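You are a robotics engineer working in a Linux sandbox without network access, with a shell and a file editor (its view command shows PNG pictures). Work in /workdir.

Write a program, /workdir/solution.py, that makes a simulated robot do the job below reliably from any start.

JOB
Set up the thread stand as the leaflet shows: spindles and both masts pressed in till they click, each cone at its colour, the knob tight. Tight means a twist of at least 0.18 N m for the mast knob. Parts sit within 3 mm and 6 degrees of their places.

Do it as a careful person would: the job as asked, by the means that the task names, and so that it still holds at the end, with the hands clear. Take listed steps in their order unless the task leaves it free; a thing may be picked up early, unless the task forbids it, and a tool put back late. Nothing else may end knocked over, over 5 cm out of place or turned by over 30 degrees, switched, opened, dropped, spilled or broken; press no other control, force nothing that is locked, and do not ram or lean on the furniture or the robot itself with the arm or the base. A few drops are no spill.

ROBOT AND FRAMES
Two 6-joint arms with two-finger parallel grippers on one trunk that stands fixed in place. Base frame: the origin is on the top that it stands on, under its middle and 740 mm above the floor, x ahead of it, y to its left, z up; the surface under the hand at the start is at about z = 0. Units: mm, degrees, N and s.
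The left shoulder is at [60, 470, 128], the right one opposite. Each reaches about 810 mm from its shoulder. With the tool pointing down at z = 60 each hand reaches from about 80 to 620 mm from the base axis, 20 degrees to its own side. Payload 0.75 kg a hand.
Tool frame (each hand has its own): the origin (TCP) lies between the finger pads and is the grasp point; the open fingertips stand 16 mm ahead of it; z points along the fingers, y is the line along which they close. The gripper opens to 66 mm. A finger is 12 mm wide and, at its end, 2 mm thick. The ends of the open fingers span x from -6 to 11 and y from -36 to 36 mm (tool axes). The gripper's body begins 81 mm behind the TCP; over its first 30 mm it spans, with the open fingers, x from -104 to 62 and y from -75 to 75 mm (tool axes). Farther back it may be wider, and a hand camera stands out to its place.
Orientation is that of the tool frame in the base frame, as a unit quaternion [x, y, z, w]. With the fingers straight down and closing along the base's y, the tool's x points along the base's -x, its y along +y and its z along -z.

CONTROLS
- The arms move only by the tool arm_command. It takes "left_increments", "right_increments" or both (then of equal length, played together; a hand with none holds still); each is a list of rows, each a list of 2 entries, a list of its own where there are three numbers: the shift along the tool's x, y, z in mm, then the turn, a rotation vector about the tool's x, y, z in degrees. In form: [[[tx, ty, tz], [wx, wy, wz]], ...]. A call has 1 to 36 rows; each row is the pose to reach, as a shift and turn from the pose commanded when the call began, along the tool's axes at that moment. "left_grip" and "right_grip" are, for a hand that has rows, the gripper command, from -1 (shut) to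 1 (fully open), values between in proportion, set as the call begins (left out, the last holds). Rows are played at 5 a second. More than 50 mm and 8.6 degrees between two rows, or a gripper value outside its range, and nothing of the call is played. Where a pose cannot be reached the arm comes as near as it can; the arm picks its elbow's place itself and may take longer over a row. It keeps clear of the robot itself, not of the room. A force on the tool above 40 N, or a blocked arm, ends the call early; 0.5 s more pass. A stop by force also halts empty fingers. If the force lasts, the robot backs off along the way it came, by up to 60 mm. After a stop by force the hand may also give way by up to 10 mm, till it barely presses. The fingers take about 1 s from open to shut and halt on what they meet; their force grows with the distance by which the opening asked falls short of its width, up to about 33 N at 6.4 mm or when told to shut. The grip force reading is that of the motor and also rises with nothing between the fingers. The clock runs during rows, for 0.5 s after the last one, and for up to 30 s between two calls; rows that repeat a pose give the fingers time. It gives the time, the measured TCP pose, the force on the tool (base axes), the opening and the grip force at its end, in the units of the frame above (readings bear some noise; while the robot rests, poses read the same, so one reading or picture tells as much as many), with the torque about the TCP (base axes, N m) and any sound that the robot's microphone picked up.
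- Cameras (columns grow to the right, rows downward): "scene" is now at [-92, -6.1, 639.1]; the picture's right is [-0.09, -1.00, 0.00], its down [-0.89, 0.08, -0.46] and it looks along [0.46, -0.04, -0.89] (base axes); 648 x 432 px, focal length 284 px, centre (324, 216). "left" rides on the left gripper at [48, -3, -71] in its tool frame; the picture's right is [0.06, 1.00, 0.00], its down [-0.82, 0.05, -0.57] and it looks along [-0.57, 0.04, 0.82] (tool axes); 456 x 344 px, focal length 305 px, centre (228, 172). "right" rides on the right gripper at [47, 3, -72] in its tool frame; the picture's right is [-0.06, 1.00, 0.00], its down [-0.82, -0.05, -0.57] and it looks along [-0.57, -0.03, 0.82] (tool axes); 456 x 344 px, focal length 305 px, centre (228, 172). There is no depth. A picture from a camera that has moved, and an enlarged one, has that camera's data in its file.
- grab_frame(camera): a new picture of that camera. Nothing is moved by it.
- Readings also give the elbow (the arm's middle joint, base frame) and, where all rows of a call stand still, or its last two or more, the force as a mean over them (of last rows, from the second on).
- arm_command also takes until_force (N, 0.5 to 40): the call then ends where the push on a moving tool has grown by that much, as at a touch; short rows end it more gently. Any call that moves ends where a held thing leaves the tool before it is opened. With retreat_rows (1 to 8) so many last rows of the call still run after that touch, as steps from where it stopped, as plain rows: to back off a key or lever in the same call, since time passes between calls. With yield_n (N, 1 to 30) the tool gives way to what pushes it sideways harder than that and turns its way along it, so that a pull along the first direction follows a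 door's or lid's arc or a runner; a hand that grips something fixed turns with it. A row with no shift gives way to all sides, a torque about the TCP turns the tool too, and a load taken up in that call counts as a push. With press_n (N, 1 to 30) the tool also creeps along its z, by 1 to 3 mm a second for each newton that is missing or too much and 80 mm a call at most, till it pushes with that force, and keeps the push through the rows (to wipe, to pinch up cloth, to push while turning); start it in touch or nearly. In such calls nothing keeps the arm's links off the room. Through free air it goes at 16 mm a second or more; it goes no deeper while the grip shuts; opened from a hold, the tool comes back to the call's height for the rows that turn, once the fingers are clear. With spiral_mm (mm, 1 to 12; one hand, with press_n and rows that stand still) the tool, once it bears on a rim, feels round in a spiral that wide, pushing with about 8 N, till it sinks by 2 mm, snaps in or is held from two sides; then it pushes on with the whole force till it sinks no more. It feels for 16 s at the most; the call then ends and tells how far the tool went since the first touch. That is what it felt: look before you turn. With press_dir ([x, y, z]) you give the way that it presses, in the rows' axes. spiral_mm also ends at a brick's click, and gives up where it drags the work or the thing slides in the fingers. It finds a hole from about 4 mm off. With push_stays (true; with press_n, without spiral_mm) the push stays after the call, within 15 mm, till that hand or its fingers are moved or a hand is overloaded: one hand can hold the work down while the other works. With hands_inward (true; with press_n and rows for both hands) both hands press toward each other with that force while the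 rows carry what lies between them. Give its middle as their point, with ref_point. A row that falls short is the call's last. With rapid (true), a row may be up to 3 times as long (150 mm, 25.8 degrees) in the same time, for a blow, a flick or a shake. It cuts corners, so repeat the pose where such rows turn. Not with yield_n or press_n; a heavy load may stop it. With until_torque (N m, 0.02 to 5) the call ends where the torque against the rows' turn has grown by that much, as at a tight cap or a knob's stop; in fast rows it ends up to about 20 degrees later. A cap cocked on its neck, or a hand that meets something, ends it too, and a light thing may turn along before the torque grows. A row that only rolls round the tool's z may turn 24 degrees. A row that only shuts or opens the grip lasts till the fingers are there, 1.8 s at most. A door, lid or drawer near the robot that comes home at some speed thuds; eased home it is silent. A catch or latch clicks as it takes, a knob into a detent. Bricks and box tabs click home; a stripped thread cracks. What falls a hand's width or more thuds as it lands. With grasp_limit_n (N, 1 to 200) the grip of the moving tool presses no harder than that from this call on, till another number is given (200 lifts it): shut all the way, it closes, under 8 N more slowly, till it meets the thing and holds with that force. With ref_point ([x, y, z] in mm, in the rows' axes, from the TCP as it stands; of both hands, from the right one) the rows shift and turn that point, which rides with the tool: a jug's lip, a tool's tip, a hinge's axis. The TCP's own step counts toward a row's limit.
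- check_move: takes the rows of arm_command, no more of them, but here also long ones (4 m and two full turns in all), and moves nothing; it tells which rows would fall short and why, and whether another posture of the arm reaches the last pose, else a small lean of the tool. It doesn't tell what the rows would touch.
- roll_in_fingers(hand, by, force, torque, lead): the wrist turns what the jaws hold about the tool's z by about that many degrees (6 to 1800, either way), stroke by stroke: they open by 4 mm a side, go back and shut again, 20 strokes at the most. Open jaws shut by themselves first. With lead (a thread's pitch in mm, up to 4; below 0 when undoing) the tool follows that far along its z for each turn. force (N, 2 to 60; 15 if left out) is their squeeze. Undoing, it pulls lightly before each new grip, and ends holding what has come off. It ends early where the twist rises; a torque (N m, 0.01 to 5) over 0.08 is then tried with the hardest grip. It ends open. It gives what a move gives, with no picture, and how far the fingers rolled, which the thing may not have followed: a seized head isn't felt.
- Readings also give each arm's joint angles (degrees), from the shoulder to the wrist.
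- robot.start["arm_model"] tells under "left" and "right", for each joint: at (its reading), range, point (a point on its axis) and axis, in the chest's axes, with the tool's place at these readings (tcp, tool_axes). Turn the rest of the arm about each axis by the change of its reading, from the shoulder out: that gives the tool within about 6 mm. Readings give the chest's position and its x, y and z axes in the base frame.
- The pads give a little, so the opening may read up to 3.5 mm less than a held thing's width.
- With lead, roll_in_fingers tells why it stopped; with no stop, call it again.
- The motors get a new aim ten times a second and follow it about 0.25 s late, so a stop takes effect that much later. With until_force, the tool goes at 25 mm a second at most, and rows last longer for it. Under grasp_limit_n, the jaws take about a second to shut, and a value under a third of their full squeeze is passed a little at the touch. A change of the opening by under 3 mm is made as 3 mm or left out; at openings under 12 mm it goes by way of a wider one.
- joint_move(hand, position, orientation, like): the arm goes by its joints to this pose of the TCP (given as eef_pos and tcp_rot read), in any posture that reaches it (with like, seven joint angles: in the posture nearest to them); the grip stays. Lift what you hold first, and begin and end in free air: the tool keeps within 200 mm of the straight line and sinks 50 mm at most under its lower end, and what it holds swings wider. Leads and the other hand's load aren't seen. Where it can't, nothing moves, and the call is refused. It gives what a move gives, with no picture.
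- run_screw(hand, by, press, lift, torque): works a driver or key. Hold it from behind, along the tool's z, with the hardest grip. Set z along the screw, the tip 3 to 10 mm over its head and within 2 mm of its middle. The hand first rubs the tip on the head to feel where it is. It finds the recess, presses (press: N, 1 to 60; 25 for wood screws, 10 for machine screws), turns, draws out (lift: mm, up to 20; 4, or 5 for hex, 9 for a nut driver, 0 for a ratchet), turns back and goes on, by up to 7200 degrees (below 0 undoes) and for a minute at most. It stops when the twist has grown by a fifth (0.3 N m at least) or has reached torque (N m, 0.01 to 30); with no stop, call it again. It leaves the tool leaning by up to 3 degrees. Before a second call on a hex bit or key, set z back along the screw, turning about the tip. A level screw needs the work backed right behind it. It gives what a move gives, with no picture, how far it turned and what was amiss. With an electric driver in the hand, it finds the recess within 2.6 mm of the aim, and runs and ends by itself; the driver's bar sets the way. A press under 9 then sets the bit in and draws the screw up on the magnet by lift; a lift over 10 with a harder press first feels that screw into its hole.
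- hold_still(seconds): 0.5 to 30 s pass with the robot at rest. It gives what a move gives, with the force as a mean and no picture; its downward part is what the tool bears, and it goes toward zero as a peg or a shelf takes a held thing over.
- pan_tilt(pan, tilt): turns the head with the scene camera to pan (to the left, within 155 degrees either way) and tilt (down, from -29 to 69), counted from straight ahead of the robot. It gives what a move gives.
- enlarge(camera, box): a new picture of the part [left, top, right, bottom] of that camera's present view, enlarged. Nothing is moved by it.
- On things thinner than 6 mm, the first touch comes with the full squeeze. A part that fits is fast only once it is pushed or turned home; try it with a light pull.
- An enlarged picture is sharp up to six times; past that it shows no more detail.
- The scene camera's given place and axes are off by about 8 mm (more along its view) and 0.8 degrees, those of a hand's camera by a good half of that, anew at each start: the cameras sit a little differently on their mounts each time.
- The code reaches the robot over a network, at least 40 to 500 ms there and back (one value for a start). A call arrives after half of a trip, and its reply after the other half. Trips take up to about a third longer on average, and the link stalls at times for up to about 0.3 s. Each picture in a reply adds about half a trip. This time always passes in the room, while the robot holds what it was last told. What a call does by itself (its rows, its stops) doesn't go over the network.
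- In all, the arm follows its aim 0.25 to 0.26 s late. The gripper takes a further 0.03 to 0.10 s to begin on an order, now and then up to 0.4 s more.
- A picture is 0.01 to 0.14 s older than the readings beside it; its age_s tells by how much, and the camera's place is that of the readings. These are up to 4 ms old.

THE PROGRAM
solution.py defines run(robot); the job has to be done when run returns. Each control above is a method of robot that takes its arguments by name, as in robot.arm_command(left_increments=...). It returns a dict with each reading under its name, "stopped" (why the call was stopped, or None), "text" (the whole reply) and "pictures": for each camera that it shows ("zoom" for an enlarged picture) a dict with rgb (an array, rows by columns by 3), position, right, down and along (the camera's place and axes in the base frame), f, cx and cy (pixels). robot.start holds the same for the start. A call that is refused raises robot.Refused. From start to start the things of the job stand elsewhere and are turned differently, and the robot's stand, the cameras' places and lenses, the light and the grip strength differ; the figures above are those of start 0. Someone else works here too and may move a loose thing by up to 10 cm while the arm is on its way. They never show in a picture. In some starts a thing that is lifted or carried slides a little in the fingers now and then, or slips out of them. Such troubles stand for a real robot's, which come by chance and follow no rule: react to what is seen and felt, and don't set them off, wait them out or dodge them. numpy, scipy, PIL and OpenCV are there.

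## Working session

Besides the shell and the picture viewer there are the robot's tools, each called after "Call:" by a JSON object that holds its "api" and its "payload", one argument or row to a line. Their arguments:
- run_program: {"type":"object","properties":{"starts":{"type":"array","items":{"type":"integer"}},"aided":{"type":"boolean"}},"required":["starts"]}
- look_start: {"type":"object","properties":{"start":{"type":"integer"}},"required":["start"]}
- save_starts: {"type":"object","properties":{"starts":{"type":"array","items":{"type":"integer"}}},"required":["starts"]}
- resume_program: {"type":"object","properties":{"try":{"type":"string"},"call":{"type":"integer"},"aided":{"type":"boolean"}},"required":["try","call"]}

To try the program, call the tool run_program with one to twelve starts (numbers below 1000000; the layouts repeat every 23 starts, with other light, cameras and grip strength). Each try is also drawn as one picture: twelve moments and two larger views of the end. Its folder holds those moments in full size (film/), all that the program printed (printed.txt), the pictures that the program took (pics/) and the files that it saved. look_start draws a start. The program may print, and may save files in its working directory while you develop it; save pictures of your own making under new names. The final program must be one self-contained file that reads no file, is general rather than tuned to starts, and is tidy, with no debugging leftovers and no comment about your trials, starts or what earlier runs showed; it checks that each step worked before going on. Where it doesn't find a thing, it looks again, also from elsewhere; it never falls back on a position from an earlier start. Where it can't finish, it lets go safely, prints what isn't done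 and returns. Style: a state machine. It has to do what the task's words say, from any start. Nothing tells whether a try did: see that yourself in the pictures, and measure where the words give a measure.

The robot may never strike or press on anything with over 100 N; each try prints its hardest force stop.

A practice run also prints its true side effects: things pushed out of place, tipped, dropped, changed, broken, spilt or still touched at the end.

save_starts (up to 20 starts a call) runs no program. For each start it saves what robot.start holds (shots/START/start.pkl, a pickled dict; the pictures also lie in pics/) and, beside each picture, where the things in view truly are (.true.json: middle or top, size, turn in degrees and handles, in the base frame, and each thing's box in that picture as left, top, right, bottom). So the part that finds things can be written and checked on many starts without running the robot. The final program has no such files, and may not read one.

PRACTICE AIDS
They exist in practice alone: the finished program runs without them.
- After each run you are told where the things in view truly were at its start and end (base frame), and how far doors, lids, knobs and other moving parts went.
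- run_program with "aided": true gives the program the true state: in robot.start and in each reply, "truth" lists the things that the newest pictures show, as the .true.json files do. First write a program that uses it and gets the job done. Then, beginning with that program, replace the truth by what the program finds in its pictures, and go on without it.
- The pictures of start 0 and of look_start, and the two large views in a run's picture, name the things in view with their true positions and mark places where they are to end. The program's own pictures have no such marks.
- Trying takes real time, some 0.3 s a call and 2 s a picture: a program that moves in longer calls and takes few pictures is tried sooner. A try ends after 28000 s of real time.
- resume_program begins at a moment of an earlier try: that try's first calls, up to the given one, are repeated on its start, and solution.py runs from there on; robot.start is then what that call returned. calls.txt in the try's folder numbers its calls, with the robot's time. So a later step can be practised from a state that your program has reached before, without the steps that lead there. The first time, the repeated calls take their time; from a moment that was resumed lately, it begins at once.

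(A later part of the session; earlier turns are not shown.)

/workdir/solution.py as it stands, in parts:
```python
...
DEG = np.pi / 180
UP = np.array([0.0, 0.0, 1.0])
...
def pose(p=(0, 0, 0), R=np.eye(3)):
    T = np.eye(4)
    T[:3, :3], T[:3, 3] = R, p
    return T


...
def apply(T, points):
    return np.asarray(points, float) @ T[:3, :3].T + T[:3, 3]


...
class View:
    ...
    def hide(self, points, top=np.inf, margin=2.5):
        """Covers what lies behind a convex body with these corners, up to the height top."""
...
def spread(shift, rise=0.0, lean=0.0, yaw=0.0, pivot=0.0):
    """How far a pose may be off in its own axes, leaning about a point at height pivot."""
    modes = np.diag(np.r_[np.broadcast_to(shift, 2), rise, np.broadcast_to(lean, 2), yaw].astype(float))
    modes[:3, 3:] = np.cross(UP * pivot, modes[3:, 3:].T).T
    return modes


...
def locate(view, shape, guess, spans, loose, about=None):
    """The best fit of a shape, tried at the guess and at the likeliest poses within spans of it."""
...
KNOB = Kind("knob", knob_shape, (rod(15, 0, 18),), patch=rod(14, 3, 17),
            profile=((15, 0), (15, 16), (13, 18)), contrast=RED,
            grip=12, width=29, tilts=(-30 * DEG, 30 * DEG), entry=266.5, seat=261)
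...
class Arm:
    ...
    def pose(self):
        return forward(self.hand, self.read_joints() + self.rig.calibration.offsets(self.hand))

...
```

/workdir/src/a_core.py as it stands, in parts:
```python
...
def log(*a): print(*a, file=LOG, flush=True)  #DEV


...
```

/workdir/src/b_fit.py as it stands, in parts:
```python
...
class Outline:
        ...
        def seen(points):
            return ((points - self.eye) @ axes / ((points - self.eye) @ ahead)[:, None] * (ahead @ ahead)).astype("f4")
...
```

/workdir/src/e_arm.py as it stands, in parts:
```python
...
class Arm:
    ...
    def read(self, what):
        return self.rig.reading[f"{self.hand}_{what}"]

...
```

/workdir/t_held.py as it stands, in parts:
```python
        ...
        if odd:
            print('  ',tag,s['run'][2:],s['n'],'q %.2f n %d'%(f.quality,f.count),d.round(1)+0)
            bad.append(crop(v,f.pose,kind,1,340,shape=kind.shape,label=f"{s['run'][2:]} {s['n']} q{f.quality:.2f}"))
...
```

```bash
cd /workdir && cat > t_stack.py <<'EOF'
import re,glob,sys,numpy as np
def vec(s): return np.array([float(x) for x in re.findall(r'-?\d+\.?\d*(?:e-?\d+)?',s)])
for f in sorted(glob.glob('runs/0[45]*/log.txt')):
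    L=open(f).read().split('\n')
    if not any('calibration' in l for l in L): continue
    out=[];cur=None
    for l in L:
        m=re.match(r'pick (lower mast|mast extension|guide bar|knob) \[.*?\] lean \d+ to 0.0 (\[.*?\]) lean \d+ (\w+)',l)
        if m: cur=dict(n=m[1].split()[-1][:4],goal=vec(m[2])[:2],hand=m[3][0],b='-',g=[],st=0); inplace=False; continue
        if cur is None: continue
        if l.startswith('==') : inplace=' place' in l
        if not inplace: continue
        m=re.match(r'\s+#\d+ base q=(\S+) n=(\d+) d (\[.*?\]) at (\[.*?\])',l)
        if m: cur['b']='b%s'%m[2]; cur['bd']=vec(m[4])[:2]-cur['goal']; cur['goal']=vec(m[4])[:2]
        m=re.match(r'\s+glide (\[.*?\]) (\[.*?\]) z (\S+) (\[.*?\])',l)
        if m: cur['g'].append(vec(m[1]))
        if 'opening' in l and cur['g']: cur['last']=cur['g'][-1][:2]; cur['ng']=len(cur['g'])
        m=re.match(r'\s+#\d+ placed_\w+ q=(\S+) n=(\d+) d (\[.*?\]) at (\[.*?\])',l)
        if m:
            p=vec(m[4])[:2]
            out.append('%s%s %-4s g%-2d (%6.1f %6.1f) seen(%4.1f %4.1f)'%(cur['n'],cur['hand'],cur['b'],cur.get('ng',0),*cur['goal'],*(p-cur['goal']))); cur=None
    print(f[5:-8].replace('start',''),' | '.join(o if i==0 else o for i,o in enumerate(out)))
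EOF
python3 t_stack.py | sed -e 's/  */ /g' | cut -c1-200 | tail -52
```

```text
045_127 mastr - g6 ( 252.2 -71.9) seen( 0.1 -1.2) | exter b38 g5 ( 253.4 -71.8) seen( 1.1 -1.6) | barr - g37 ( 253.4 -71.8) seen( 1.3 -1.9) | knobr - g7 ( 253.4 -71.8) seen( 1.9 -1.8)
045_128 mastr b36 g5 ( 187.7 -60.2) seen(-1.0 -0.8) | exter b39 g6 ( 187.6 -60.3) seen( 0.2 -0.1) | barr - g4 ( 187.6 -60.2) seen(-0.5 -0.4) | knobr - g3 ( 187.6 -60.2) seen(-0.0 0.0)
045_129 mastr b32 g8 ( 272.8 -75.0) seen(-0.7 0.3) | exter b48 g5 ( 272.8 -75.1) seen( 0.1 -0.3) | barr - g6 ( 272.8 -75.1) seen(-0.4 -0.1) | knobr - g3 ( 272.8 -75.1) seen( 0.1 0.0)
045_130 mastr - g5 ( 194.3 -45.7) seen(-1.3 0.4) | exter b36 g7 ( 193.9 -46.3) seen(-0.6 0.8) | barr - g9 ( 193.9 -46.3) seen(-0.8 1.6) | knobr b38 g5 ( 193.6 -46.1) seen(-0.8 0.5)
045_131 mastr - g5 ( 231.1 -80.0) seen(-0.5 0.0) | exter b49 g6 ( 231.8 -79.9) seen(-0.2 -1.1) | barr - g10 ( 231.8 -79.9) seen(-0.4 -1.1) | knobr b38 g3 ( 231.9 -80.0) seen(-0.3 0.1)
045_132 mastr - g8 ( 274.0 -124.0) seen(-1.6 0.2) | exter b44 g8 ( 273.3 -123.8) seen(-0.3 0.4) | barr - g9 ( 273.3 -123.8) seen(-0.3 0.4) | knobr - g4 ( 273.3 -123.8) seen(-0.9 0.6)
045_133 mastr b44 g5 ( 190.6 -65.8) seen(-0.6 -0.5) | exter b41 g6 ( 190.5 -66.2) seen( 0.0 0.0) | barr - g6 ( 190.5 -66.2) seen( 0.1 -0.2) | knobr - g3 ( 190.5 -66.2) seen(-0.4 -0.5)
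045_134 mastr b36 g20 ( 231.4 -87.1) seen(-1.0 0.3) | exter - g11 ( 231.4 -87.0) seen(-0.2 -0.0) | barr - g8 ( 231.4 -87.0) seen(-0.4 -0.5) | knobr b48 g5 ( 230.2 -86.4) seen( 1.0 -1.5)
045_135 mastr - g5 ( 244.0 -66.0) seen(-0.0 0.9) | exter b32 g5 ( 244.2 -65.2) seen( 0.8 -1.0) | barr - g6 ( 244.2 -65.2) seen( 1.1 -0.8) | knobr - g4 ( 244.2 -65.2) seen( 0.2 -0.5)
045_136 mastr - g5 ( 324.1 -114.5) seen(-1.0 0.3) | exter b49 g10 ( 324.4 -114.3) seen( 0.5 -0.6) | barr - g5 ( 324.4 -114.3) seen( 0.3 -1.1) | knobr - g3 ( 324.4 -114.3) seen( 0.2 -0.3)
045_137 mastr - g7 ( 285.4 -130.8) seen(-1.1 0.3) | exter b42 g7 ( 285.1 -130.3) seen(-0.1 -0.1) | barr - g7 ( 285.1 -130.3) seen(-0.2 -0.1) | knobr - g3 ( 285.1 -130.3) seen(-1.4 -0.6)
045_139 mastr b39 g5 ( 226.8 -76.5) seen(-0.2 0.1) | exter b42 g5 ( 226.5 -76.3) seen(-0.3 -0.6) | barr - g6 ( 226.5 -76.3) seen(-0.5 -0.8) | knobr b30 g6 ( 226.9 -76.2) seen(-0.3 -0.3)
050_140 mastr - g6 ( 331.1 -122.8) seen(-1.2 0.5) | exter - g6 ( 331.1 -122.8) seen( 0.7 0.0) | barr - g7 ( 331.1 -122.8) seen(-0.1 0.3) | knobr b39 g4 ( 331.6 -121.8) seen(-0.6 0.1)
050_141 mastr - g5 ( 236.7 -84.1) seen(-1.0 0.2) | exter - g5 ( 236.7 -84.1) seen( 1.1 0.4) | barr - g5 ( 236.7 -84.1) seen( 0.4 -0.3) | knobr b38 g4 ( 236.9 -84.2) seen(-0.6 0.4)
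050_142 mastr b45 g5 ( 206.0 -54.3) seen(-0.8 -0.9) | exter b48 g7 ( 206.1 -54.5) seen(-0.4 -0.8) | barr - g6 ( 206.1 -54.5) seen(-1.0 -0.6) | knobr - g4 ( 206.1 -54.5) seen( 0.5 0.2)
050_143 mastr - g5 ( 290.9 -95.7) seen(-0.4 -0.8) | exter b35 g7 ( 291.4 -95.4) seen( 0.4 -1.3) | barr - g11 ( 291.4 -95.3) seen( 0.8 -1.6) | knobr - g5 ( 291.4 -95.3) seen( 1.4 -1.2)
050_144 mastr - g5 ( 313.4 -102.2) seen(-0.9 -0.0) | exter - g13 ( 313.4 -102.2) seen( 0.4 0.1)
050_145 mastr b34 g5 ( 251.7 -70.8) seen(-1.2 -0.6) | exter - g5 ( 251.7 -70.8) seen(-0.2 -0.5) | barr - g9 ( 251.7 -70.8) seen( 0.3 0.1) | knobr - g3 ( 251.7 -70.8) seen(-0.3 -1.2)
050_146 mastr - g5 ( 236.3 -65.4) seen(-0.7 0.2) | exter - g6 ( 236.3 -65.4) seen( 0.3 0.3) | barr - g10 ( 236.3 -65.4) seen(-1.4 0.6) | knobr - g4 ( 236.3 -65.4) seen(-1.1 0.8)
050_147 mastr b36 g7 ( 292.8 -88.3) seen(-0.7 -0.2) | exter - g5 ( 292.8 -88.3) seen(-0.2 0.5) | barr - g6 ( 292.8 -88.3) seen( 1.2 -0.7) | knobr b32 g3 ( 292.8 -88.2) seen( 0.3 -0.3)
050_148 mastr b45 g8 ( 201.1 -85.4) seen(-1.1 0.0) | exter b41 g5 ( 201.4 -85.3) seen(-1.6 -0.2) | barr - g6 ( 201.4 -85.3) seen(-1.2 -0.0) | knobr - g5 ( 201.4 -85.3) seen(-2.2 -0.3)
050_149 
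050_150 mastr - g5 ( 248.8 -89.4) seen( 0.2 -0.4) | exter b47 g7 ( 249.5 -89.3) seen( 1.2 -1.0) | barr - g5 ( 249.5 -89.3) seen( 1.1 -1.6) | knobr b45 g4 ( 249.7 -89.1) seen( 1.7 -1.7)
050_151 mastr - g5 ( 194.5 -78.2) seen(-0.5 0.9) | exter b32 g5 ( 195.3 -77.4) seen(-0.3 0.0) | barr - g8 ( 195.3 -77.4) seen(-0.3 -0.8) | knobr - g5 ( 195.3 -77.4) seen( 0.4 0.3)
053_152 mastr b49 g5 ( 270.9 -76.5) seen(-0.2 -0.1) | exter b50 g7 ( 270.2 -76.5) seen( 0.3 0.5) | barr - g7 ( 270.2 -76.5) seen( 0.5 -0.5) | knobr b41 g5 ( 270.0 -77.2) seen(-1.0 0.5)
053_153 mastr - g5 ( 194.7 -47.3) seen(-1.1 0.3) | exter b36 g7 ( 194.6 -48.1) seen(-1.1 0.1) | barr - g5 ( 194.6 -48.1) seen(-1.4 -0.3) | knobr - g7 ( 194.6 -48.1) seen(-1.2 0.8)
053_154 mastr - g5 ( 227.4 -81.7) seen(-1.1 0.2) | exter b43 g5 ( 227.9 -81.2) seen( 0.1 -1.1) | barr - g5 ( 227.9 -81.2) seen(-0.6 -0.5) | knobr - g3 ( 227.9 -81.2) seen( 0.3 -0.5)
053_155 mastr - g5 ( 282.0 -124.9) seen(-2.3 0.8) | exter b38 g6 ( 282.7 -124.5) seen(-0.5 -0.6) | barr - g18 ( 282.7 -124.5) seen(-0.1 -0.4) | knobr - g3 ( 282.7 -124.5) seen(-0.7 0.4)
053_156 mastr b32 g6 ( 245.4 -95.5) seen(-0.5 0.0) | exter b31 g5 ( 245.5 -95.7) seen(-0.6 0.1) | barr - g7 ( 245.5 -95.7) seen(-0.3 0.5) | knobr b42 g5 ( 245.5 -95.7) seen(-0.4 0.3)
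053_157 mastr b52 g9 ( 232.6 -85.4) seen(-2.0 -1.0) | exter - g7 ( 232.6 -85.4) seen( 0.2 0.3) | barr - g7 ( 232.6 -85.4) seen( 1.4 0.2) | knobr b38 g8 ( 231.4 -84.6) seen( 1.3 -1.1)
053_158 mastr - g5 ( 228.6 -57.8) seen(-0.8 1.3) | exter b45 g6 ( 228.5 -55.7) seen( 0.1 -0.8) | barr - g9 ( 228.5 -55.7) seen( 0.7 -0.5) | knobr - g4 ( 228.5 -55.7) seen( 0.1 -1.0)
053_159 mastr - g5 ( 303.0 -147.1) seen(-1.4 -0.5) | exter - g5 ( 303.0 -147.1) seen( 0.7 -0.3) | barr - g7 ( 303.0 -147.1) seen( 0.6 -1.9) | knobr - g4 ( 303.0 -147.1) seen( 0.8 -0.2)
053_160 mastr - g9 ( 292.2 -116.6) seen(-3.0 0.4) | exter b51 g5 ( 291.7 -116.1) seen(-0.1 0.6) | barr - g6 ( 291.7 -116.1) seen( 0.1 1.5) | knobr b44 g5 ( 291.4 -116.5) seen(-1.6 0.4)
053_161 mastr - g5 ( 273.5 -76.5) seen(-1.5 0.9) | exter b48 g6 ( 272.7 -75.7) seen(-0.8 -0.6) | barr - g7 ( 272.6 -75.7) seen(-0.8 -0.4) | knobr b48 g8 ( 274.0 -77.0) seen(-1.7 0.5)
053_162 mastr b44 g5 ( 233.1 -87.5) seen(-1.5 -0.1) | exter b40 g8 ( 233.0 -87.3) seen(-0.2 0.3) | barr - g5 ( 233.0 -87.3) seen(-0.6 -0.1) | knobr - g3 ( 233.0 -87.3) seen(-0.7 -0.3)
053_163 mastr - g7 ( 330.0 -125.5) seen(-1.4 0.5) | exter - g6 ( 330.0 -125.5) seen( 0.6 0.7) | barr - g9 ( 330.0 -125.5) seen(-0.7 -0.0) | knobr b39 g5 ( 329.7 -124.5) seen( 0.2 -1.1)
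054_1 mastr b44 g5 ( 231.6 -86.9) seen(-0.9 0.7) | exter b40 g6 ( 231.1 -86.9) seen( 0.1 0.8) | barr - g5 ( 231.1 -86.9) seen(-0.6 -0.3) | knobr - g4 ( 231.1 -86.9) seen(-0.4 0.3)
054_2 mastr - g5 ( 329.8 -123.9) seen(-0.3 0.7) | exter - g5 ( 329.8 -123.9) seen( 1.1 1.0) | barr - g6 ( 329.8 -123.9) seen(-0.3 0.4) | knobr - g5 ( 329.8 -123.9) seen( 0.3 1.0)
054_3 
054_4 
056_164 mastr - g5 ( 238.9 -98.9) seen(-0.6 -0.4) | exter - g8 ( 238.9 -98.9) seen( 0.0 -0.7) | barr - g5 ( 238.9 -98.9) seen( 0.8 -1.2) | knobr b34 g4 ( 239.1 -99.4) seen(-0.4 0.3)
056_165 mastr b38 g5 ( 207.6 -55.3) seen(-0.8 -0.5) | exter b44 g7 ( 207.5 -55.8) seen(-0.2 0.2) | barr - g5 ( 207.5 -55.8) seen(-0.5 -0.6) | knobr b33 g5 ( 207.7 -55.9) seen( 0.1 0.8)
056_166 mastr - g5 ( 287.3 -95.3) seen(-0.4 0.2) | exter b35 g7 ( 288.8 -94.8) seen( 0.1 -1.3) | barr - g5 ( 288.8 -94.8) seen(-0.0 -0.7) | knobr - g3 ( 288.8 -94.8) seen( 0.6 -1.1)
056_167 mastr - g6 ( 301.5 -119.4) seen(-1.1 0.0) | exter - g7 ( 301.5 -119.4) seen( 0.1 0.2) | barr - g6 ( 301.5 -119.4) seen( 0.2 -1.2) | knobr - g3 ( 301.5 -119.4) seen(-0.8 0.0)
056_168 mastr b36 g13 ( 256.5 -71.0) seen(-0.9 0.0) | exter b41 g8 ( 256.4 -70.9) seen(-0.7 -0.3) | barr - g7 ( 256.4 -70.9) seen(-0.4 -0.9) | knobr - g4 ( 256.4 -70.9) seen(-0.3 0.2)
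056_169 mastr - g6 ( 236.7 -67.5) seen( 0.9 1.1) | exter - g5 ( 236.7 -67.5) seen( 0.0 1.5) | barr - g7 ( 236.7 -67.5) seen(-0.7 1.5) | knobr b30 g3 ( 237.0 -66.7) seen(-0.9 0.2)
056_170 mastr b44 g7 ( 292.8 -97.0) seen(-0.9 -0.2) | exter - g5 ( 292.9 -97.0) seen( 0.8 -0.2) | barr - g9 ( 292.9 -97.0) seen( 1.6 0.0) | knobr b35 g4 ( 291.7 -97.0) seen( 1.3 -0.5)
056_171 mastr b33 g5 ( 202.9 -88.4) seen(-0.6 -0.9) | exter b37 g8 ( 202.7 -88.3) seen(-1.6 -0.1) | barr - g6 ( 202.7 -88.3) seen(-1.0 0.6) | knobr - g17 ( 202.7 -88.3) seen(-2.2 0.1)
056_172 mastr - g5 ( 360.2 -145.9) seen(-1.5 0.7) | exter - g11 ( 360.2 -145.9) seen(-1.1 0.9) | barr - g7 ( 360.2 -145.9) seen(-1.8 1.0) | knobr - g41 ( 360.2 -145.9) seen(-2.2 1.4)
056_173 mastr - g6 ( 249.3 -88.6) seen( 0.5 -0.9) | exter - g9 ( 249.3 -88.6) seen( 2.1 -0.9) | barr - g8 ( 249.3 -88.6) seen( 2.1 -2.3) | knobr b44 g119 ( 248.9 -90.4) seen(-0.8 4.3)
056_174 mastr b41 g5 ( 190.0 -71.1) seen(-1.8 -1.4) | exter b43 g6 ( 190.1 -71.6) seen( 0.5 0.4) | barr - g5 ( 190.1 -71.6) seen(-0.8 -0.7) | knobr - g5 ( 190.1 -71.6) seen( 0.7 0.3)
056_175 mastr - g9 ( 270.5 -86.2) seen(-0.4 -0.5) | exter b39 g5 ( 270.3 -86.3) seen(-0.4 -0.3) | barr - g14 ( 270.3 -86.3) seen(-1.6 -0.3) | knobr - g3 ( 270.3 -86.3) seen(-0.3 0.9)
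```

```bash
cd /workdir && cat > t_stack2.py <<'EOF'
import glob,sys,numpy as np,pickle,os
import solution as S
from solution import *
def load(f):
    z=np.load(f); v=object.__new__(View); v.rgb=z['rgb']; v.f=float(z['f']); v.centre=z['centre']; v.pose=z['pose']; v.size=np.array(v.rgb.shape[1::-1]); v.cover=z['cover'].copy(); v.blurred={}
    return v,z['guess'],z['fit']
np.set_printoptions(precision=1,suppress=True,floatmode='fixed',sign=' ')
rows=[]
for r in sorted(glob.glob('runs/0[45]*')):
    g=lambda t:sorted(glob.glob(r+'/dbg/*_'+t+'.npz'))
    if not (g('placed_extension') and g('placed_bar') and g('held_knob') and g('placed_knob') and g('placed_mast')): continue
    _,gm,fm=load(g('placed_mast')[0])
    _,ge,fe=load(g('placed_extension')[0]); _,gb,fb=load(g('placed_bar')[-1]); _,gk,fk=load(g('placed_knob')[0])
    v,g0,f0=load(g('held_knob')[0])
    v.cover[np.isfinite(v.cover)]=-np.inf
    v.hide(apply(f0,KNOB.skin))
    fit=locate(v,bar_shape,gb,(4,4,0,0,0,0),spread(3,1,0.3*DEG,0.01))
    kn=[load(f)[2] for f in g('knob') if f.split('/')[-1][4:]=='_knob.npz']
    o=gb[:2,3]
    row=[fe[:2,3]-o,apply(fe,UP*104)[:2]-o,fb[:2,3]-o,fit.pose[:2,3]-o,fk[:2,3]-o,kn[-1][:2,3]-o,apply(fm,UP*150)[:2]-o,ge[:2,3]-o,gk[:2,3]-o]
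    rows.append(row)
    print(r[5:].replace('start',''),'ext',row[0],'top',row[1],'bar',row[2],'bar/held',row[3],'q %.2f n %d'%(fit.quality,fit.count),'knob',row[4],row[5])
rows=np.array([x for x in rows if np.abs(x[4]).max()<3.5 and np.abs(x[5]).max()<5])
for name,i in (('ext',0),('exttop',1),('bar',2),('barheld',3),('masttop',6),('base@ext',7),('base@knob',8)):
    for tn,j in (('extt',1),('bar',2),('knob',4),('knob2',5)):
        d=rows[:,i]-rows[:,j]; print(name,'->',tn,'mean',d.mean(0),'rms %.2f'%np.sqrt((d**2).sum(1).mean()),end=' | ')
    print()
EOF
python3 t_stack2.py | tail -62
```

```text
043_122 ext [-0.2 -0.1] top [ 0.2  0.0] bar [ 0.4 -0.2] bar/held [-0.3 -0.5] q 0.97 n 68 knob [-0.4 -1.1] [-0.0 -0.9]
043_123 ext [-0.9  0.9] top [-0.4  1.2] bar [-0.9  1.4] bar/held [-0.7  0.7] q 0.98 n 59 knob [-0.4  1.2] [-0.4  1.3]
043_124 ext [ 0.0 -0.0] top [ 0.1 -0.0] bar [ 1.1 -0.6] bar/held [ 0.5 -0.5] q 0.95 n 57 knob [ 0.8 -0.2] [ 1.1 -0.1]
043_125 ext [-0.4  0.6] top [-0.2  0.6] bar [-1.0 -0.0] bar/held [-0.9  0.0] q 1.00 n 65 knob [-2.2 -0.3] [-1.4  0.5]
043_126 ext [ 0.4  0.2] top [ 0.0  0.6] bar [-0.0  1.2] bar/held [ 0.0  0.0] q 0.00 n 0 knob [ 0.7  0.7] [ 0.6  0.5]
045_127 ext [ 1.1 -1.7] top [ 1.1 -1.7] bar [ 1.3 -1.9] bar/held [ 1.9 -0.8] q 0.98 n 74 knob [ 1.8 -1.8] [ 1.7 -2.1]
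045_128 ext [ 0.2 -0.2] top [ 0.1 -0.6] bar [-0.5 -0.3] bar/held [ 0.9  1.0] q 0.92 n 61 knob [-0.0  0.0] [-0.2  0.1]
045_129 ext [ 0.0 -0.3] top [-0.3 -0.4] bar [-0.5 -0.0] bar/held [-0.5 -0.1] q 1.00 n 68 knob [ 0.1  0.1] [ 0.6  0.2]
045_130 ext [-0.5  0.7] top [-1.5  0.5] bar [-0.8  1.6] bar/held [-1.5  0.4] q 0.84 n 68 knob [-1.1  0.7] [-0.9  1.3]
045_131 ext [-0.1 -1.1] top [ 0.4 -0.6] bar [-0.4 -1.0] bar/held [ 0.1 -0.3] q 0.97 n 64 knob [-0.1  0.0] [ 0.0  0.1]
045_132 ext [-0.2  0.4] top [-0.2  0.9] bar [-0.3  0.3] bar/held [-0.4  1.4] q 0.97 n 67 knob [-0.9  0.5] [-0.8  0.3]
045_133 ext [-0.0  0.0] top [-0.6 -0.3] bar [ 0.1 -0.2] bar/held [ 0.5 -0.3] q 1.00 n 64 knob [-0.4 -0.5] [ 0.1  0.2]
045_134 ext [-0.2 -0.1] top [-0.0 -0.4] bar [-0.4 -0.5] bar/held [-0.8 -0.6] q 0.95 n 62 knob [-0.2 -0.9] [ 0.6 -0.5]
045_135 ext [ 0.8 -1.0] top [ 0.9 -0.3] bar [ 1.1 -0.8] bar/held [ 0.4 -0.1] q 1.00 n 59 knob [ 0.1 -0.5] [ 0.4 -0.7]
045_136 ext [ 0.5 -0.6] top [ 0.7 -0.5] bar [ 0.3 -1.1] bar/held [ 0.7  0.6] q 0.99 n 70 knob [ 0.2 -0.3] [-0.1 -0.2]
045_137 ext [-0.1 -0.0] top [ 0.0  0.3] bar [-0.2 -0.1] bar/held [-0.5  0.3] q 0.57 n 41 knob [-1.4 -0.6] [-0.5  0.7]
045_139 ext [-0.3 -0.6] top [ 0.5 -1.2] bar [-0.6 -0.8] bar/held [-0.3 -0.6] q 0.99 n 68 knob [ 0.0 -0.3] [-0.1 -1.0]
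049_134 ext [ 0.2 -0.4] top [ 0.0 -0.1] bar [-0.3 -0.4] bar/held [-0.4 -0.4] q 0.95 n 61 knob [-0.8 -0.8] [ 0.1 -0.3]
050_140 ext [ 0.7  0.1] top [ 0.2 -0.5] bar [-0.1  0.4] bar/held [ 0.0  2.5] q 0.93 n 68 knob [-0.1  1.1] [ 0.2  0.5]
050_141 ext [ 1.1  0.4] top [ 0.2  0.6] bar [ 0.4 -0.3] bar/held [-0.5  0.4] q 0.98 n 57 knob [-0.4  0.3] [-0.0  0.6]
050_142 ext [-0.3 -0.8] top [-0.1 -0.2] bar [-1.0 -0.6] bar/held [ 0.0  0.0] q 0.00 n 0 knob [ 0.5  0.2] [ 0.6  0.4]
050_143 ext [ 0.4 -1.4] top [ 0.9 -0.8] bar [ 0.8 -1.6] bar/held [ 1.1 -1.6] q 1.00 n 67 knob [ 1.3 -1.3] [ 1.2 -1.1]
050_145 ext [-0.3 -0.5] top [-0.9 -0.4] bar [ 0.3  0.1] bar/held [ 0.7 -0.3] q 0.94 n 63 knob [-0.3 -1.2] [ 0.2 -0.9]
050_146 ext [ 0.3  0.3] top [-0.6  0.6] bar [-1.4  0.6] bar/held [-1.1  0.5] q 1.00 n 63 knob [-1.0  0.8] [ 0.1  0.8]
050_147 ext [-0.2  0.5] top [ 0.1  0.6] bar [ 1.2 -0.6] bar/held [ 0.4 -0.8] q 0.93 n 54 knob [ 0.3 -0.2] [ 0.2 -0.2]
050_148 ext [-1.7 -0.3] top [-1.8  0.4] bar [-1.2  0.0] bar/held [-1.3  0.2] q 1.00 n 60 knob [-2.2 -0.3] [-1.6 -0.6]
050_150 ext [ 1.2 -1.0] top [ 1.3 -0.9] bar [ 1.1 -1.6] bar/held [ 1.7 -0.4] q 1.00 n 68 knob [ 1.9 -1.5] [ 2.1 -0.8]
050_151 ext [-0.3  0.1] top [ 0.6  0.5] bar [-0.3 -0.8] bar/held [ 0.3 -0.2] q 0.99 n 67 knob [ 0.4  0.3] [ 0.2  0.6]
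052_149 ext [ 0.4  0.5] top [-0.2  0.8] bar [-0.1  0.8] bar/held [ 0.5  0.6] q 0.99 n 67 knob [ 0.5  1.5] [ 0.5  0.8]
053_152 ext [ 0.2  0.5] top [ 0.5  0.3] bar [ 0.5 -0.5] bar/held [-0.2  0.1] q 1.00 n 65 knob [-1.2 -0.2] [ 0.2 -0.1]
053_153 ext [-1.0  0.1] top [-1.0  0.5] bar [-1.3 -0.3] bar/held [-1.3  0.3] q 0.99 n 68 knob [-1.2  0.8] [-0.9  1.2]
053_154 ext [ 0.0 -1.0] top [-0.2 -0.0] bar [-0.6 -0.5] bar/held [-0.1 -0.2] q 1.00 n 87 knob [ 0.2 -0.4] [ 0.7 -0.2]
053_155 ext [-0.4 -0.6] top [-0.3  0.2] bar [-0.1 -0.4] bar/held [-0.1  0.0] q 0.96 n 64 knob [-0.7  0.4] [-1.1  0.3]
053_156 ext [-0.6  0.1] top [ 0.4 -0.2] bar [-0.4  0.5] bar/held [-0.2  0.5] q 1.00 n 62 knob [-0.5  0.3] [-0.1  0.4]
053_157 ext [ 0.3  0.3] top [ 0.4 -0.0] bar [ 1.4  0.3] bar/held [ 0.0  0.3] q 0.95 n 58 knob [ 0.1 -0.3] [ 0.7 -0.8]
053_158 ext [ 0.2 -0.8] top [ 0.4 -0.1] bar [ 0.7 -0.5] bar/held [ 0.5 -0.3] q 1.00 n 63 knob [ 0.1 -1.0] [ 0.6 -0.5]
053_159 ext [ 0.7 -0.4] top [ 0.7 -0.8] bar [ 0.6 -1.9] bar/held [ 0.8 -1.1] q 1.00 n 71 knob [ 0.8 -0.2] [ 0.5 -0.6]
053_160 ext [-0.1  0.6] top [ 0.0  1.0] bar [ 0.1  1.5] bar/held [-1.4  0.0] q 0.58 n 44 knob [-1.9 -0.0] [-0.6  1.0]
053_161 ext [-0.8 -0.6] top [-0.9 -1.4] bar [-0.7 -0.4] bar/held [ 0.4 -0.8] q 0.68 n 57 knob [-0.3 -0.8] [-0.9 -0.1]
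053_162 ext [-0.2  0.3] top [ 0.2 -0.4] bar [-0.6 -0.1] bar/held [-0.1  0.1] q 0.97 n 68 knob [-0.7 -0.3] [-0.9 -0.7]
053_163 ext [ 0.6  0.6] top [ 0.0  1.2] bar [-0.7 -0.1] bar/held [-0.8  0.5] q 1.00 n 74 knob [-0.1 -0.1] [ 0.1  0.7]
054_1 ext [ 0.0  0.8] top [-1.1  1.1] bar [-0.7 -0.3] bar/held [-0.2 -0.2] q 0.93 n 65 knob [-0.5  0.3] [-0.2  0.2]
054_2 ext [ 1.1  1.0] top [ 0.7  0.4] bar [-0.3  0.4] bar/held [ 0.1  0.2] q 1.00 n 72 knob [ 0.3  1.0] [ 0.2  0.6]
056_164 ext [ 0.0 -0.7] top [-0.1 -0.4] bar [ 0.9 -1.3] bar/held [-0.6 -0.3] q 0.94 n 59 knob [-0.2 -0.2] [ 0.8 -0.4]
056_165 ext [-0.3  0.2] top [ 0.6  0.3] bar [-0.6 -0.6] bar/held [ 0.0  0.0] q 0.00 n 0 knob [ 0.2  0.7] [ 0.6  0.6]
056_166 ext [ 0.0 -1.3] top [ 0.2 -0.6] bar [-0.1 -0.8] bar/held [ 0.5 -0.7] q 0.99 n 67 knob [ 0.5 -1.1] [ 0.7 -1.0]
056_167 ext [ 0.1  0.2] top [-0.3  0.2] bar [ 0.2 -1.2] bar/held [ 0.0  0.7] q 0.82 n 57 knob [-0.8  0.0] [-0.7 -0.1]
056_168 ext [-0.7 -0.4] top [-0.4  0.2] bar [-0.4 -0.9] bar/held [-1.1 -1.0] q 0.97 n 69 knob [-0.2  0.2] [-0.2  0.3]
056_169 ext [ 0.0  1.4] top [-0.3  1.0] bar [-0.7  1.5] bar/held [-0.5  1.4] q 0.98 n 65 knob [-0.6  1.0] [-0.3  1.7]
056_170 ext [ 0.9 -0.2] top [ 0.7 -0.5] bar [ 1.7 -0.0] bar/held [ 0.4 -0.0] q 1.00 n 58 knob [ 0.2 -0.5] [ 0.3 -0.3]
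056_171 ext [-1.5 -0.1] top [-1.0  0.8] bar [-1.0  0.6] bar/held [-1.9  0.9] q 0.91 n 58 knob [-2.1  0.1] [-1.3  0.2]
056_172 ext [-1.1  0.9] top [-2.0  1.3] bar [-1.8  1.0] bar/held [ 0.0  0.0] q 0.00 n 0 knob [-2.2  1.4] [-1.2  1.8]
056_173 ext [ 2.1 -0.9] top [ 2.2 -1.2] bar [ 2.0 -2.3] bar/held [ 3.2 -0.1] q 0.75 n 60 knob [-1.3  2.5] [  49.4 -407.2]
056_174 ext [ 0.4  0.4] top [-0.4  0.4] bar [-0.8 -0.7] bar/held [ 0.1  0.2] q 0.97 n 64 knob [ 0.6  0.3] [-0.1  0.3]
056_175 ext [-0.4 -0.3] top [-0.3 -0.0] bar [-1.6 -0.3] bar/held [ 0.3  0.4] q 1.00 n 56 knob [-0.3  0.9] [ 0.2  0.2]
ext -> extt mean [ 0.0 -0.1] rms 0.65 | ext -> bar mean [ 0.1  0.2] rms 0.87 | ext -> knob mean [ 0.2 -0.0] rms 0.90 | ext -> knob2 mean [-0.0 -0.2] rms 0.78 | 
exttop -> extt mean [ 0.0  0.0] rms 0.00 | exttop -> bar mean [ 0.1  0.3] rms 0.92 | exttop -> knob mean [ 0.2  0.1] rms 0.91 | exttop -> knob2 mean [-0.0 -0.0] rms 0.79 | 
bar -> extt mean [-0.1 -0.3] rms 0.92 | bar -> bar mean [ 0.0  0.0] rms 0.00 | bar -> knob mean [ 0.1 -0.2] rms 1.09 | bar -> knob2 mean [-0.2 -0.3] rms 0.98 | 
barheld -> extt mean [-0.0  0.0] rms 0.95 | barheld -> bar mean [ 0.1  0.3] rms 1.05 | barheld -> knob mean [ 0.1  0.1] rms 0.86 | barheld -> knob2 mean [-0.1 -0.0] rms 0.93 | 
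masttop -> extt mean [-0.7 -0.2] rms 1.17 | masttop -> bar mean [-0.6  0.1] rms 1.28 | masttop -> knob mean [-0.5 -0.1] rms 1.11 | masttop -> knob2 mean [-0.7 -0.2] rms 1.14 | 
base@ext -> extt mean [ 0.0 -0.0] rms 0.92 | base@ext -> bar mean [ 0.2  0.2] rms 1.15 | base@ext -> knob mean [ 0.2  0.0] rms 1.18 | base@ext -> knob2 mean [ 0.0 -0.1] rms 1.05 | 
base@knob -> extt mean [ 0.0  0.0] rms 1.04 | base@knob -> bar mean [ 0.1  0.3] rms 1.27 | base@knob -> knob mean [ 0.2  0.1] rms 1.24 | base@knob -> knob2 mean [-0.0 -0.0] rms 1.19 | 
```

```bash
cd /workdir && n=$(grep -n "placed_knob" runs/056_start173/log.txt | head -1 | cut -d: -f1); sed -n "$((n-62)),$((n+3))p" runs/056_start173/log.txt | cut -c1-150
```

```text
      glide [ 0.68  1.69 -3.66] [-0.1  0.3 -0.2] z 299.5 [-1.3, -4.1, -2.1]
   #874 held_knob q=0.99 n=40 d [-0.5  0.  -0.2 -0.   0.3 -0. ] at [251.5 -84.4 276.7]
   #874 base q=1.00 n=43 d [-0.1  0.1  0.   0.   0.   0.1] at [249.3 -86.9   0. ]
      glide [ 0.57  0.28 -3.4 ] [-0.4 -0.2 -0.1] z 294.7 [0.1, 0.4, 0.4]
      glide [-0.15 -0.78  3.97] [ 0.2 -0.1  0.2] z 288.7 [1.5, 4.4, 2.4]
      glide [-0.81  0.75 -2.91] [-0.2  0.2  0.1] z 288.7 [-0.6, -3.6, -0.5]
      glide [-0.06  0.6  -1.07] [-0.2  0.3 -0.2] z 288.7 [-1.2, -3.5, -3.2]
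      glide [ 0.66 -0.66  5.9 ] [ 0.6 -0.5  0. ] z 279.7 [2.0, 6.1, 4.8]
      glide [0.48 0.02 5.82] [ 0.7 -0.8  0.1] z 279.7 [0.5, 0.3, 8.9]
      glide [ 0.11 -1.3   4.01] [ 0.3 -0.7  0. ] z 281.5 [0.1, 0.4, 6.0]
      glide [ 1.13 -1.88  3.99] [ 0.2 -0.6 -0.2] z 281.5 [0.0, 0.4, 6.5]
      glide [-0.64 -1.02  4.04] [ 0.4 -0.3  0.3] z 281.5 [-2.5, -3.7, -2.4]
      glide [ 0.75 -0.47  6.02] [ 0.8 -0.8 -0.1] z 279.7 [0.1, -1.3, 13.8]
      glide [0.86 0.07 3.74] [ 0.6 -0.7 -0. ] z 281.7 [0.0, 3.1, 15.3]
      glide [ 0.79 -1.51  4.24] [ 0.3 -0.4 -0.2] z 281.4 [-1.0, -5.5, 2.5]
      glide [ 1.07 -0.38  6.03] [ 0.8 -0.7  0.1] z 279.7 [-0.9, 1.0, 14.4]
      glide [-0.44  0.27 -2.42] [-0.2  0.4 -0.3] z 299.7 [-1.8, -2.6, -4.0]
   #889 held_knob q=0.99 n=40 d [ 0.4  0.1  0.1 -0.   0.3  0. ] at [249.7 -86.9 278.2]
   #889 base q=1.00 n=41 d [ 0.1 -0.3  0.   0.   0.  -0. ] at [249. -87.   0.]
      glide [ 0.86 -0.34  2.37] [ 0.6 -0.3  0.1] z 294.6 [-0.8, -1.2, -0.9]
      glide [-0.13  0.1  -2.73] [-0.5  0.1 -0.3] z 288.6 [-0.1, 0.8, 1.3]
      glide [0.66 1.01 0.28] [0.1 0.2 0.1] z 288.6 [0.0, 0.0, -1.4]
      glide [ 0.54 -0.17  0.38] [-0.  -0.3  0.1] z 288.6 [1.8, 5.1, 2.6]
      glide [-0.11 -0.82  6.17] [ 0.8 -0.5  0.3] z 279.6 [0.4, 6.6, 6.5]
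      glide [-0.04 -0.74  3.83] [ 0.6 -0.4  0.1] z 281.8 [-3.4, -1.9, 0.5]
      glide [ 0.15 -0.66  6.03] [ 0.6 -0.5 -0. ] z 279.6 [-1.6, 1.6, 17.2]
      glide [ 0.86 -1.16  4.02] [ 0.4 -0.5  0.1] z 281.7 [0.3, 1.7, 9.5]
      glide [-1.55 -1.03  3.92] [ 0.2 -0.4  0.3] z 281.7 [-1.7, 0.3, 10.2]
      glide [0.21 0.49 3.99] [ 0.4 -0.4  0.1] z 281.6 [-1.4, 2.0, 15.9]
      glide [0.81 0.96 4.05] [ 0.3 -0.2 -0.2] z 281.6 [-1.7, -4.0, 4.3]
      glide [0.02 0.04 6.15] [ 0.7 -0.6 -0.1] z 279.6 [1.3, 2.9, 3.9]
      glide [-0.05 -0.26  5.88] [ 0.8 -0.7  0.2] z 279.6 [-0.8, 3.7, 19.4]
      glide [-0.65 -0.31 -9.57] [-1.2  0.9 -0.1] z 299.6 [-1.7, -4.2, -3.3]
   #904 held_knob q=0.97 n=38 d [ 0.  -0.2  0.2  0.   0.  -0. ] at [248.3 -87.5 271.1]
   #904 base q=1.00 n=36 d [-0. -0.  0.  0.  0.  0.] at [249.  -86.9   0. ]
      glide [ 0.79  0.02 -9.92] [-1.6  0.9  0. ] z 299.4 [-1.5, -2.8, -2.2]
SETBACK place the knob does not go into its place
== #905 recover t=1552
      glide [0.21 0.1  0.83] [ 0.3 -0.1  0.1] z 299.5 [-1.6, -4.8, -3.8]
== #907 survey t=1554
   seen guide bar black []
   seen cone orange []
   seen cone teal []
   seen cone purple []
   seen cone yellow []
   seen cone holder black []
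   seen knob red []
   seen mast extension black []
   seen spindle None []
   seen lower mast None []
== #915 choose t=1564
== #915 replan t=1564
== #915 place t=1564
   #917 held_knob q=0.66 n=32 d [ 0.3  0.1 -5.8  0.   0.1 -0. ] at [250.1 -87.5 273. ]
   #917 base q=1.00 n=44 d [3.4 0.9 0.  0.  0.  0.1] at [248.9 -90.4   0. ]
      glide [ 1.94  0.31 -0.66] [0.1 0.1 0.1] z 300.2 [3.2, 4.8, 1.7]
      glide [0.8  0.   0.65] [ 0.   0.1 -0. ] z 294.2 [3.7, 3.7, 2.1]
      glide [ 0.6  -0.05  1.34] [0.1 0.  0. ] z 290.7 [2.8, 3.8, 2.7]
      glide [0.84 0.2  0.77] [ 0.2 -0.   0.1] z 285.2 [2.9, 3.2, 2.8]
      #923 arm_command ['heard: thud, thud']
      opening 49 48.5 0.1
      glide [-0.06 -1.76 -2.05] [-0.2  0.1  0. ] z 311.1 [-3.4, -3.6, -3.5]
   #925 placed_knob q=0.16 n=12 d [-3.8  2.3  0.  -0.  -0.1  0. ] at [248.1 -86.1 261. ]
== #925 choose t=1584
== #925 inspect t=1584
   #927 placed_knob q=0.24 n=18 d [-0.6 -3.2 -0.3  0.   0.  -0. ] at [246.  -88.9 260.7]
```

```bash
cd /workdir && for r in runs/056_start16[4-9] runs/056_start17[0-2] runs/056_start17[45] runs/053_start15[2-9]; do echo -n "$r: "; awk '/torque grew/{p=1;next} p&&/roll/{match($0,/M \[[^]]*\]/); m=substr($0,RSTART,RLENGTH); sub(/.*, /,"",m); printf "%s(%s,%s ",$2,$4,m} p&&/opening/{exit}' $r/log.txt; echo; done; for r in runs/056_start16[4-9] runs/056_start17[0-2] runs/056_start17[45] runs/053_start15[2-9]; do echo -n "$r: "; awk '/ tighten /{p=1} /torque grew/{exit} p&&/ roll /{match($0,/\[[^]]*\]/); m=substr($0,RSTART+1,RLENGTH-2); split(m,a," "); printf "%.0f ",a[3]}' $r/log.txt; echo; done
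```

```text
runs/056_start164: -94.4(0.0,-0.36] -94.7(1.3,-0.18] -94.7(2.3,-0.06] -94.5(3.1,0.24] -94.3(3.9,0.42] 
runs/056_start165: -53.2(0.0,-0.34] -53.3(1.1,-0.15] -52.9(1.7,0.01] -51.9(1.7,-0.06] -51.0(1.8,0.02] -49.9(1.7,0.04] -49.0(1.8,0.0] -48.0(1.8,0.0] -47.2(2.0,0.02] -47.0(2.8,0.35] 
runs/056_start166: -59.4(0.0,-0.3] -59.7(1.3,-0.11] -59.6(2.2,0.1] -59.4(3.0,0.31] 
runs/056_start167: -81.1(0.0,-0.44] -81.6(1.5,-0.17] -81.5(2.4,0.0] -81.4(3.3,0.25] -81.1(4.0,0.43] 
runs/056_start168: -76.8(0.0,-0.26] -77.0(1.2,-0.14] -77.0(2.2,0.07] -76.7(2.9,0.25] -75.6(2.8,0.31] 
runs/056_start169: -63.0(0.0,-0.22] -63.3(1.3,-0.1] -63.2(2.2,0.09] -62.7(2.7,0.27] -61.8(2.8,0.2] -60.8(2.8,0.31] 
runs/056_start170: -63.2(0.0,-0.28] -63.3(1.1,-0.07] -63.2(2.0,0.09] -62.9(2.7,0.31] 
runs/056_start171: -81.8(0.0,-0.32] -82.3(1.5,-0.04] -82.1(2.3,0.23] -81.9(3.1,0.28] 
runs/056_start172: -68.1(0.0,-0.32] -68.5(1.4,-0.15] -68.5(2.4,0.07] -68.3(3.2,0.28] 
runs/056_start174: -57.2(0.0,-0.42] -57.7(1.5,-0.21] -57.6(2.4,-0.01] -57.4(3.2,0.23] -57.2(4.0,0.42] 
runs/056_start175: -93.7(0.0,-0.42] -94.3(1.6,-0.19] -94.1(2.4,0.08] -94.0(3.3,0.18] -93.0(3.3,0.32] 
runs/053_start152: -64.7(0.0,-0.47] -65.1(1.4,-0.21] -65.0(2.3,0.0] -64.8(3.1,0.25] -64.2(3.5,0.34] 
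runs/053_start153: -65.1(0.0,-0.3] -65.2(1.1,-0.12] -65.1(2.0,0.09] -64.8(2.7,0.32] 
runs/053_start154: -64.2(0.0,-0.38] -64.9(1.7,-0.16] -64.8(2.6,0.06] -64.7(3.5,0.35] 
runs/053_start155: -66.1(0.0,-0.34] -66.4(1.3,-0.18] -66.3(2.2,0.07] -66.2(3.1,0.23] -65.7(3.6,0.37] 
runs/053_start156: -76.8(0.0,-0.27] -77.0(1.2,-0.14] -76.9(2.1,0.06] -76.6(2.8,0.31] 
runs/053_start157: -64.9(0.0,-0.29] -65.1(1.2,-0.12] -65.0(2.1,0.08] -64.7(2.8,0.33] 
runs/053_start158: -59.1(0.0,-0.31] -59.3(1.2,-0.17] -59.2(2.1,0.09] -59.0(2.9,0.29] 
runs/053_start159: -84.4(0.0,-0.29] -84.9(1.5,-0.14] -84.8(2.4,0.06] -84.5(3.1,0.31] 
runs/056_start164: 301 279 279 278 279 278 278 277 279 278 278 278 278 278 278 
runs/056_start165: 297 281 282 276 273 284 286 276 275 281 281 279 279 280 281 
runs/056_start166: 299 279 278 277 278 279 278 278 277 282 284 276 276 280 282 
runs/056_start167: 300 282 284 280 281 281 284 277 275 275 274 281 283 281 281 
runs/056_start168: 299 280 279 279 280 279 279 278 279 279 280 279 279 278 280 
runs/056_start169: 300 279 280 279 279 279 280 279 280 279 281 280 280 279 280 
runs/056_start170: 301 280 281 280 280 280 280 280 281 280 281 280 280 279 280 
runs/056_start171: 300 276 275 278 280 279 280 280 281 280 280 280 281 280 281 
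runs/056_start172: 295 273 273 278 279 280 279 279 278 277 277 279 281 279 279 
runs/056_start174: 300 278 279 279 279 278 279 279 279 279 279 279 279 278 278 
runs/056_start175: 300 280 281 281 281 281 280 280 281 280 281 280 280 279 281 
runs/053_start152: 302 282 285 281 282 281 285 278 277 277 275 281 282 278 275 
runs/053_start153: 300 280 282 280 281 280 282 279 279 278 282 278 277 277 278 
runs/053_start154: 297 277 276 278 281 279 281 280 283 281 281 280 280 279 281 
runs/053_start155: 300 279 279 278 278 279 280 278 279 279 279 279 279 279 280 
runs/053_start156: 301 278 278 277 278 277 278 277 278 277 278 277 277 278 283 
runs/053_start157: 298 277 277 278 278 278 278 278 278 279 280 279 281 280 279 
runs/053_start158: 299 279 280 280 279 278 277 280 282 279 279 279 281 279 278 
runs/053_start159: 298 277 277 277 278 277 278 281 285 278 277 280 282 280 279 
```

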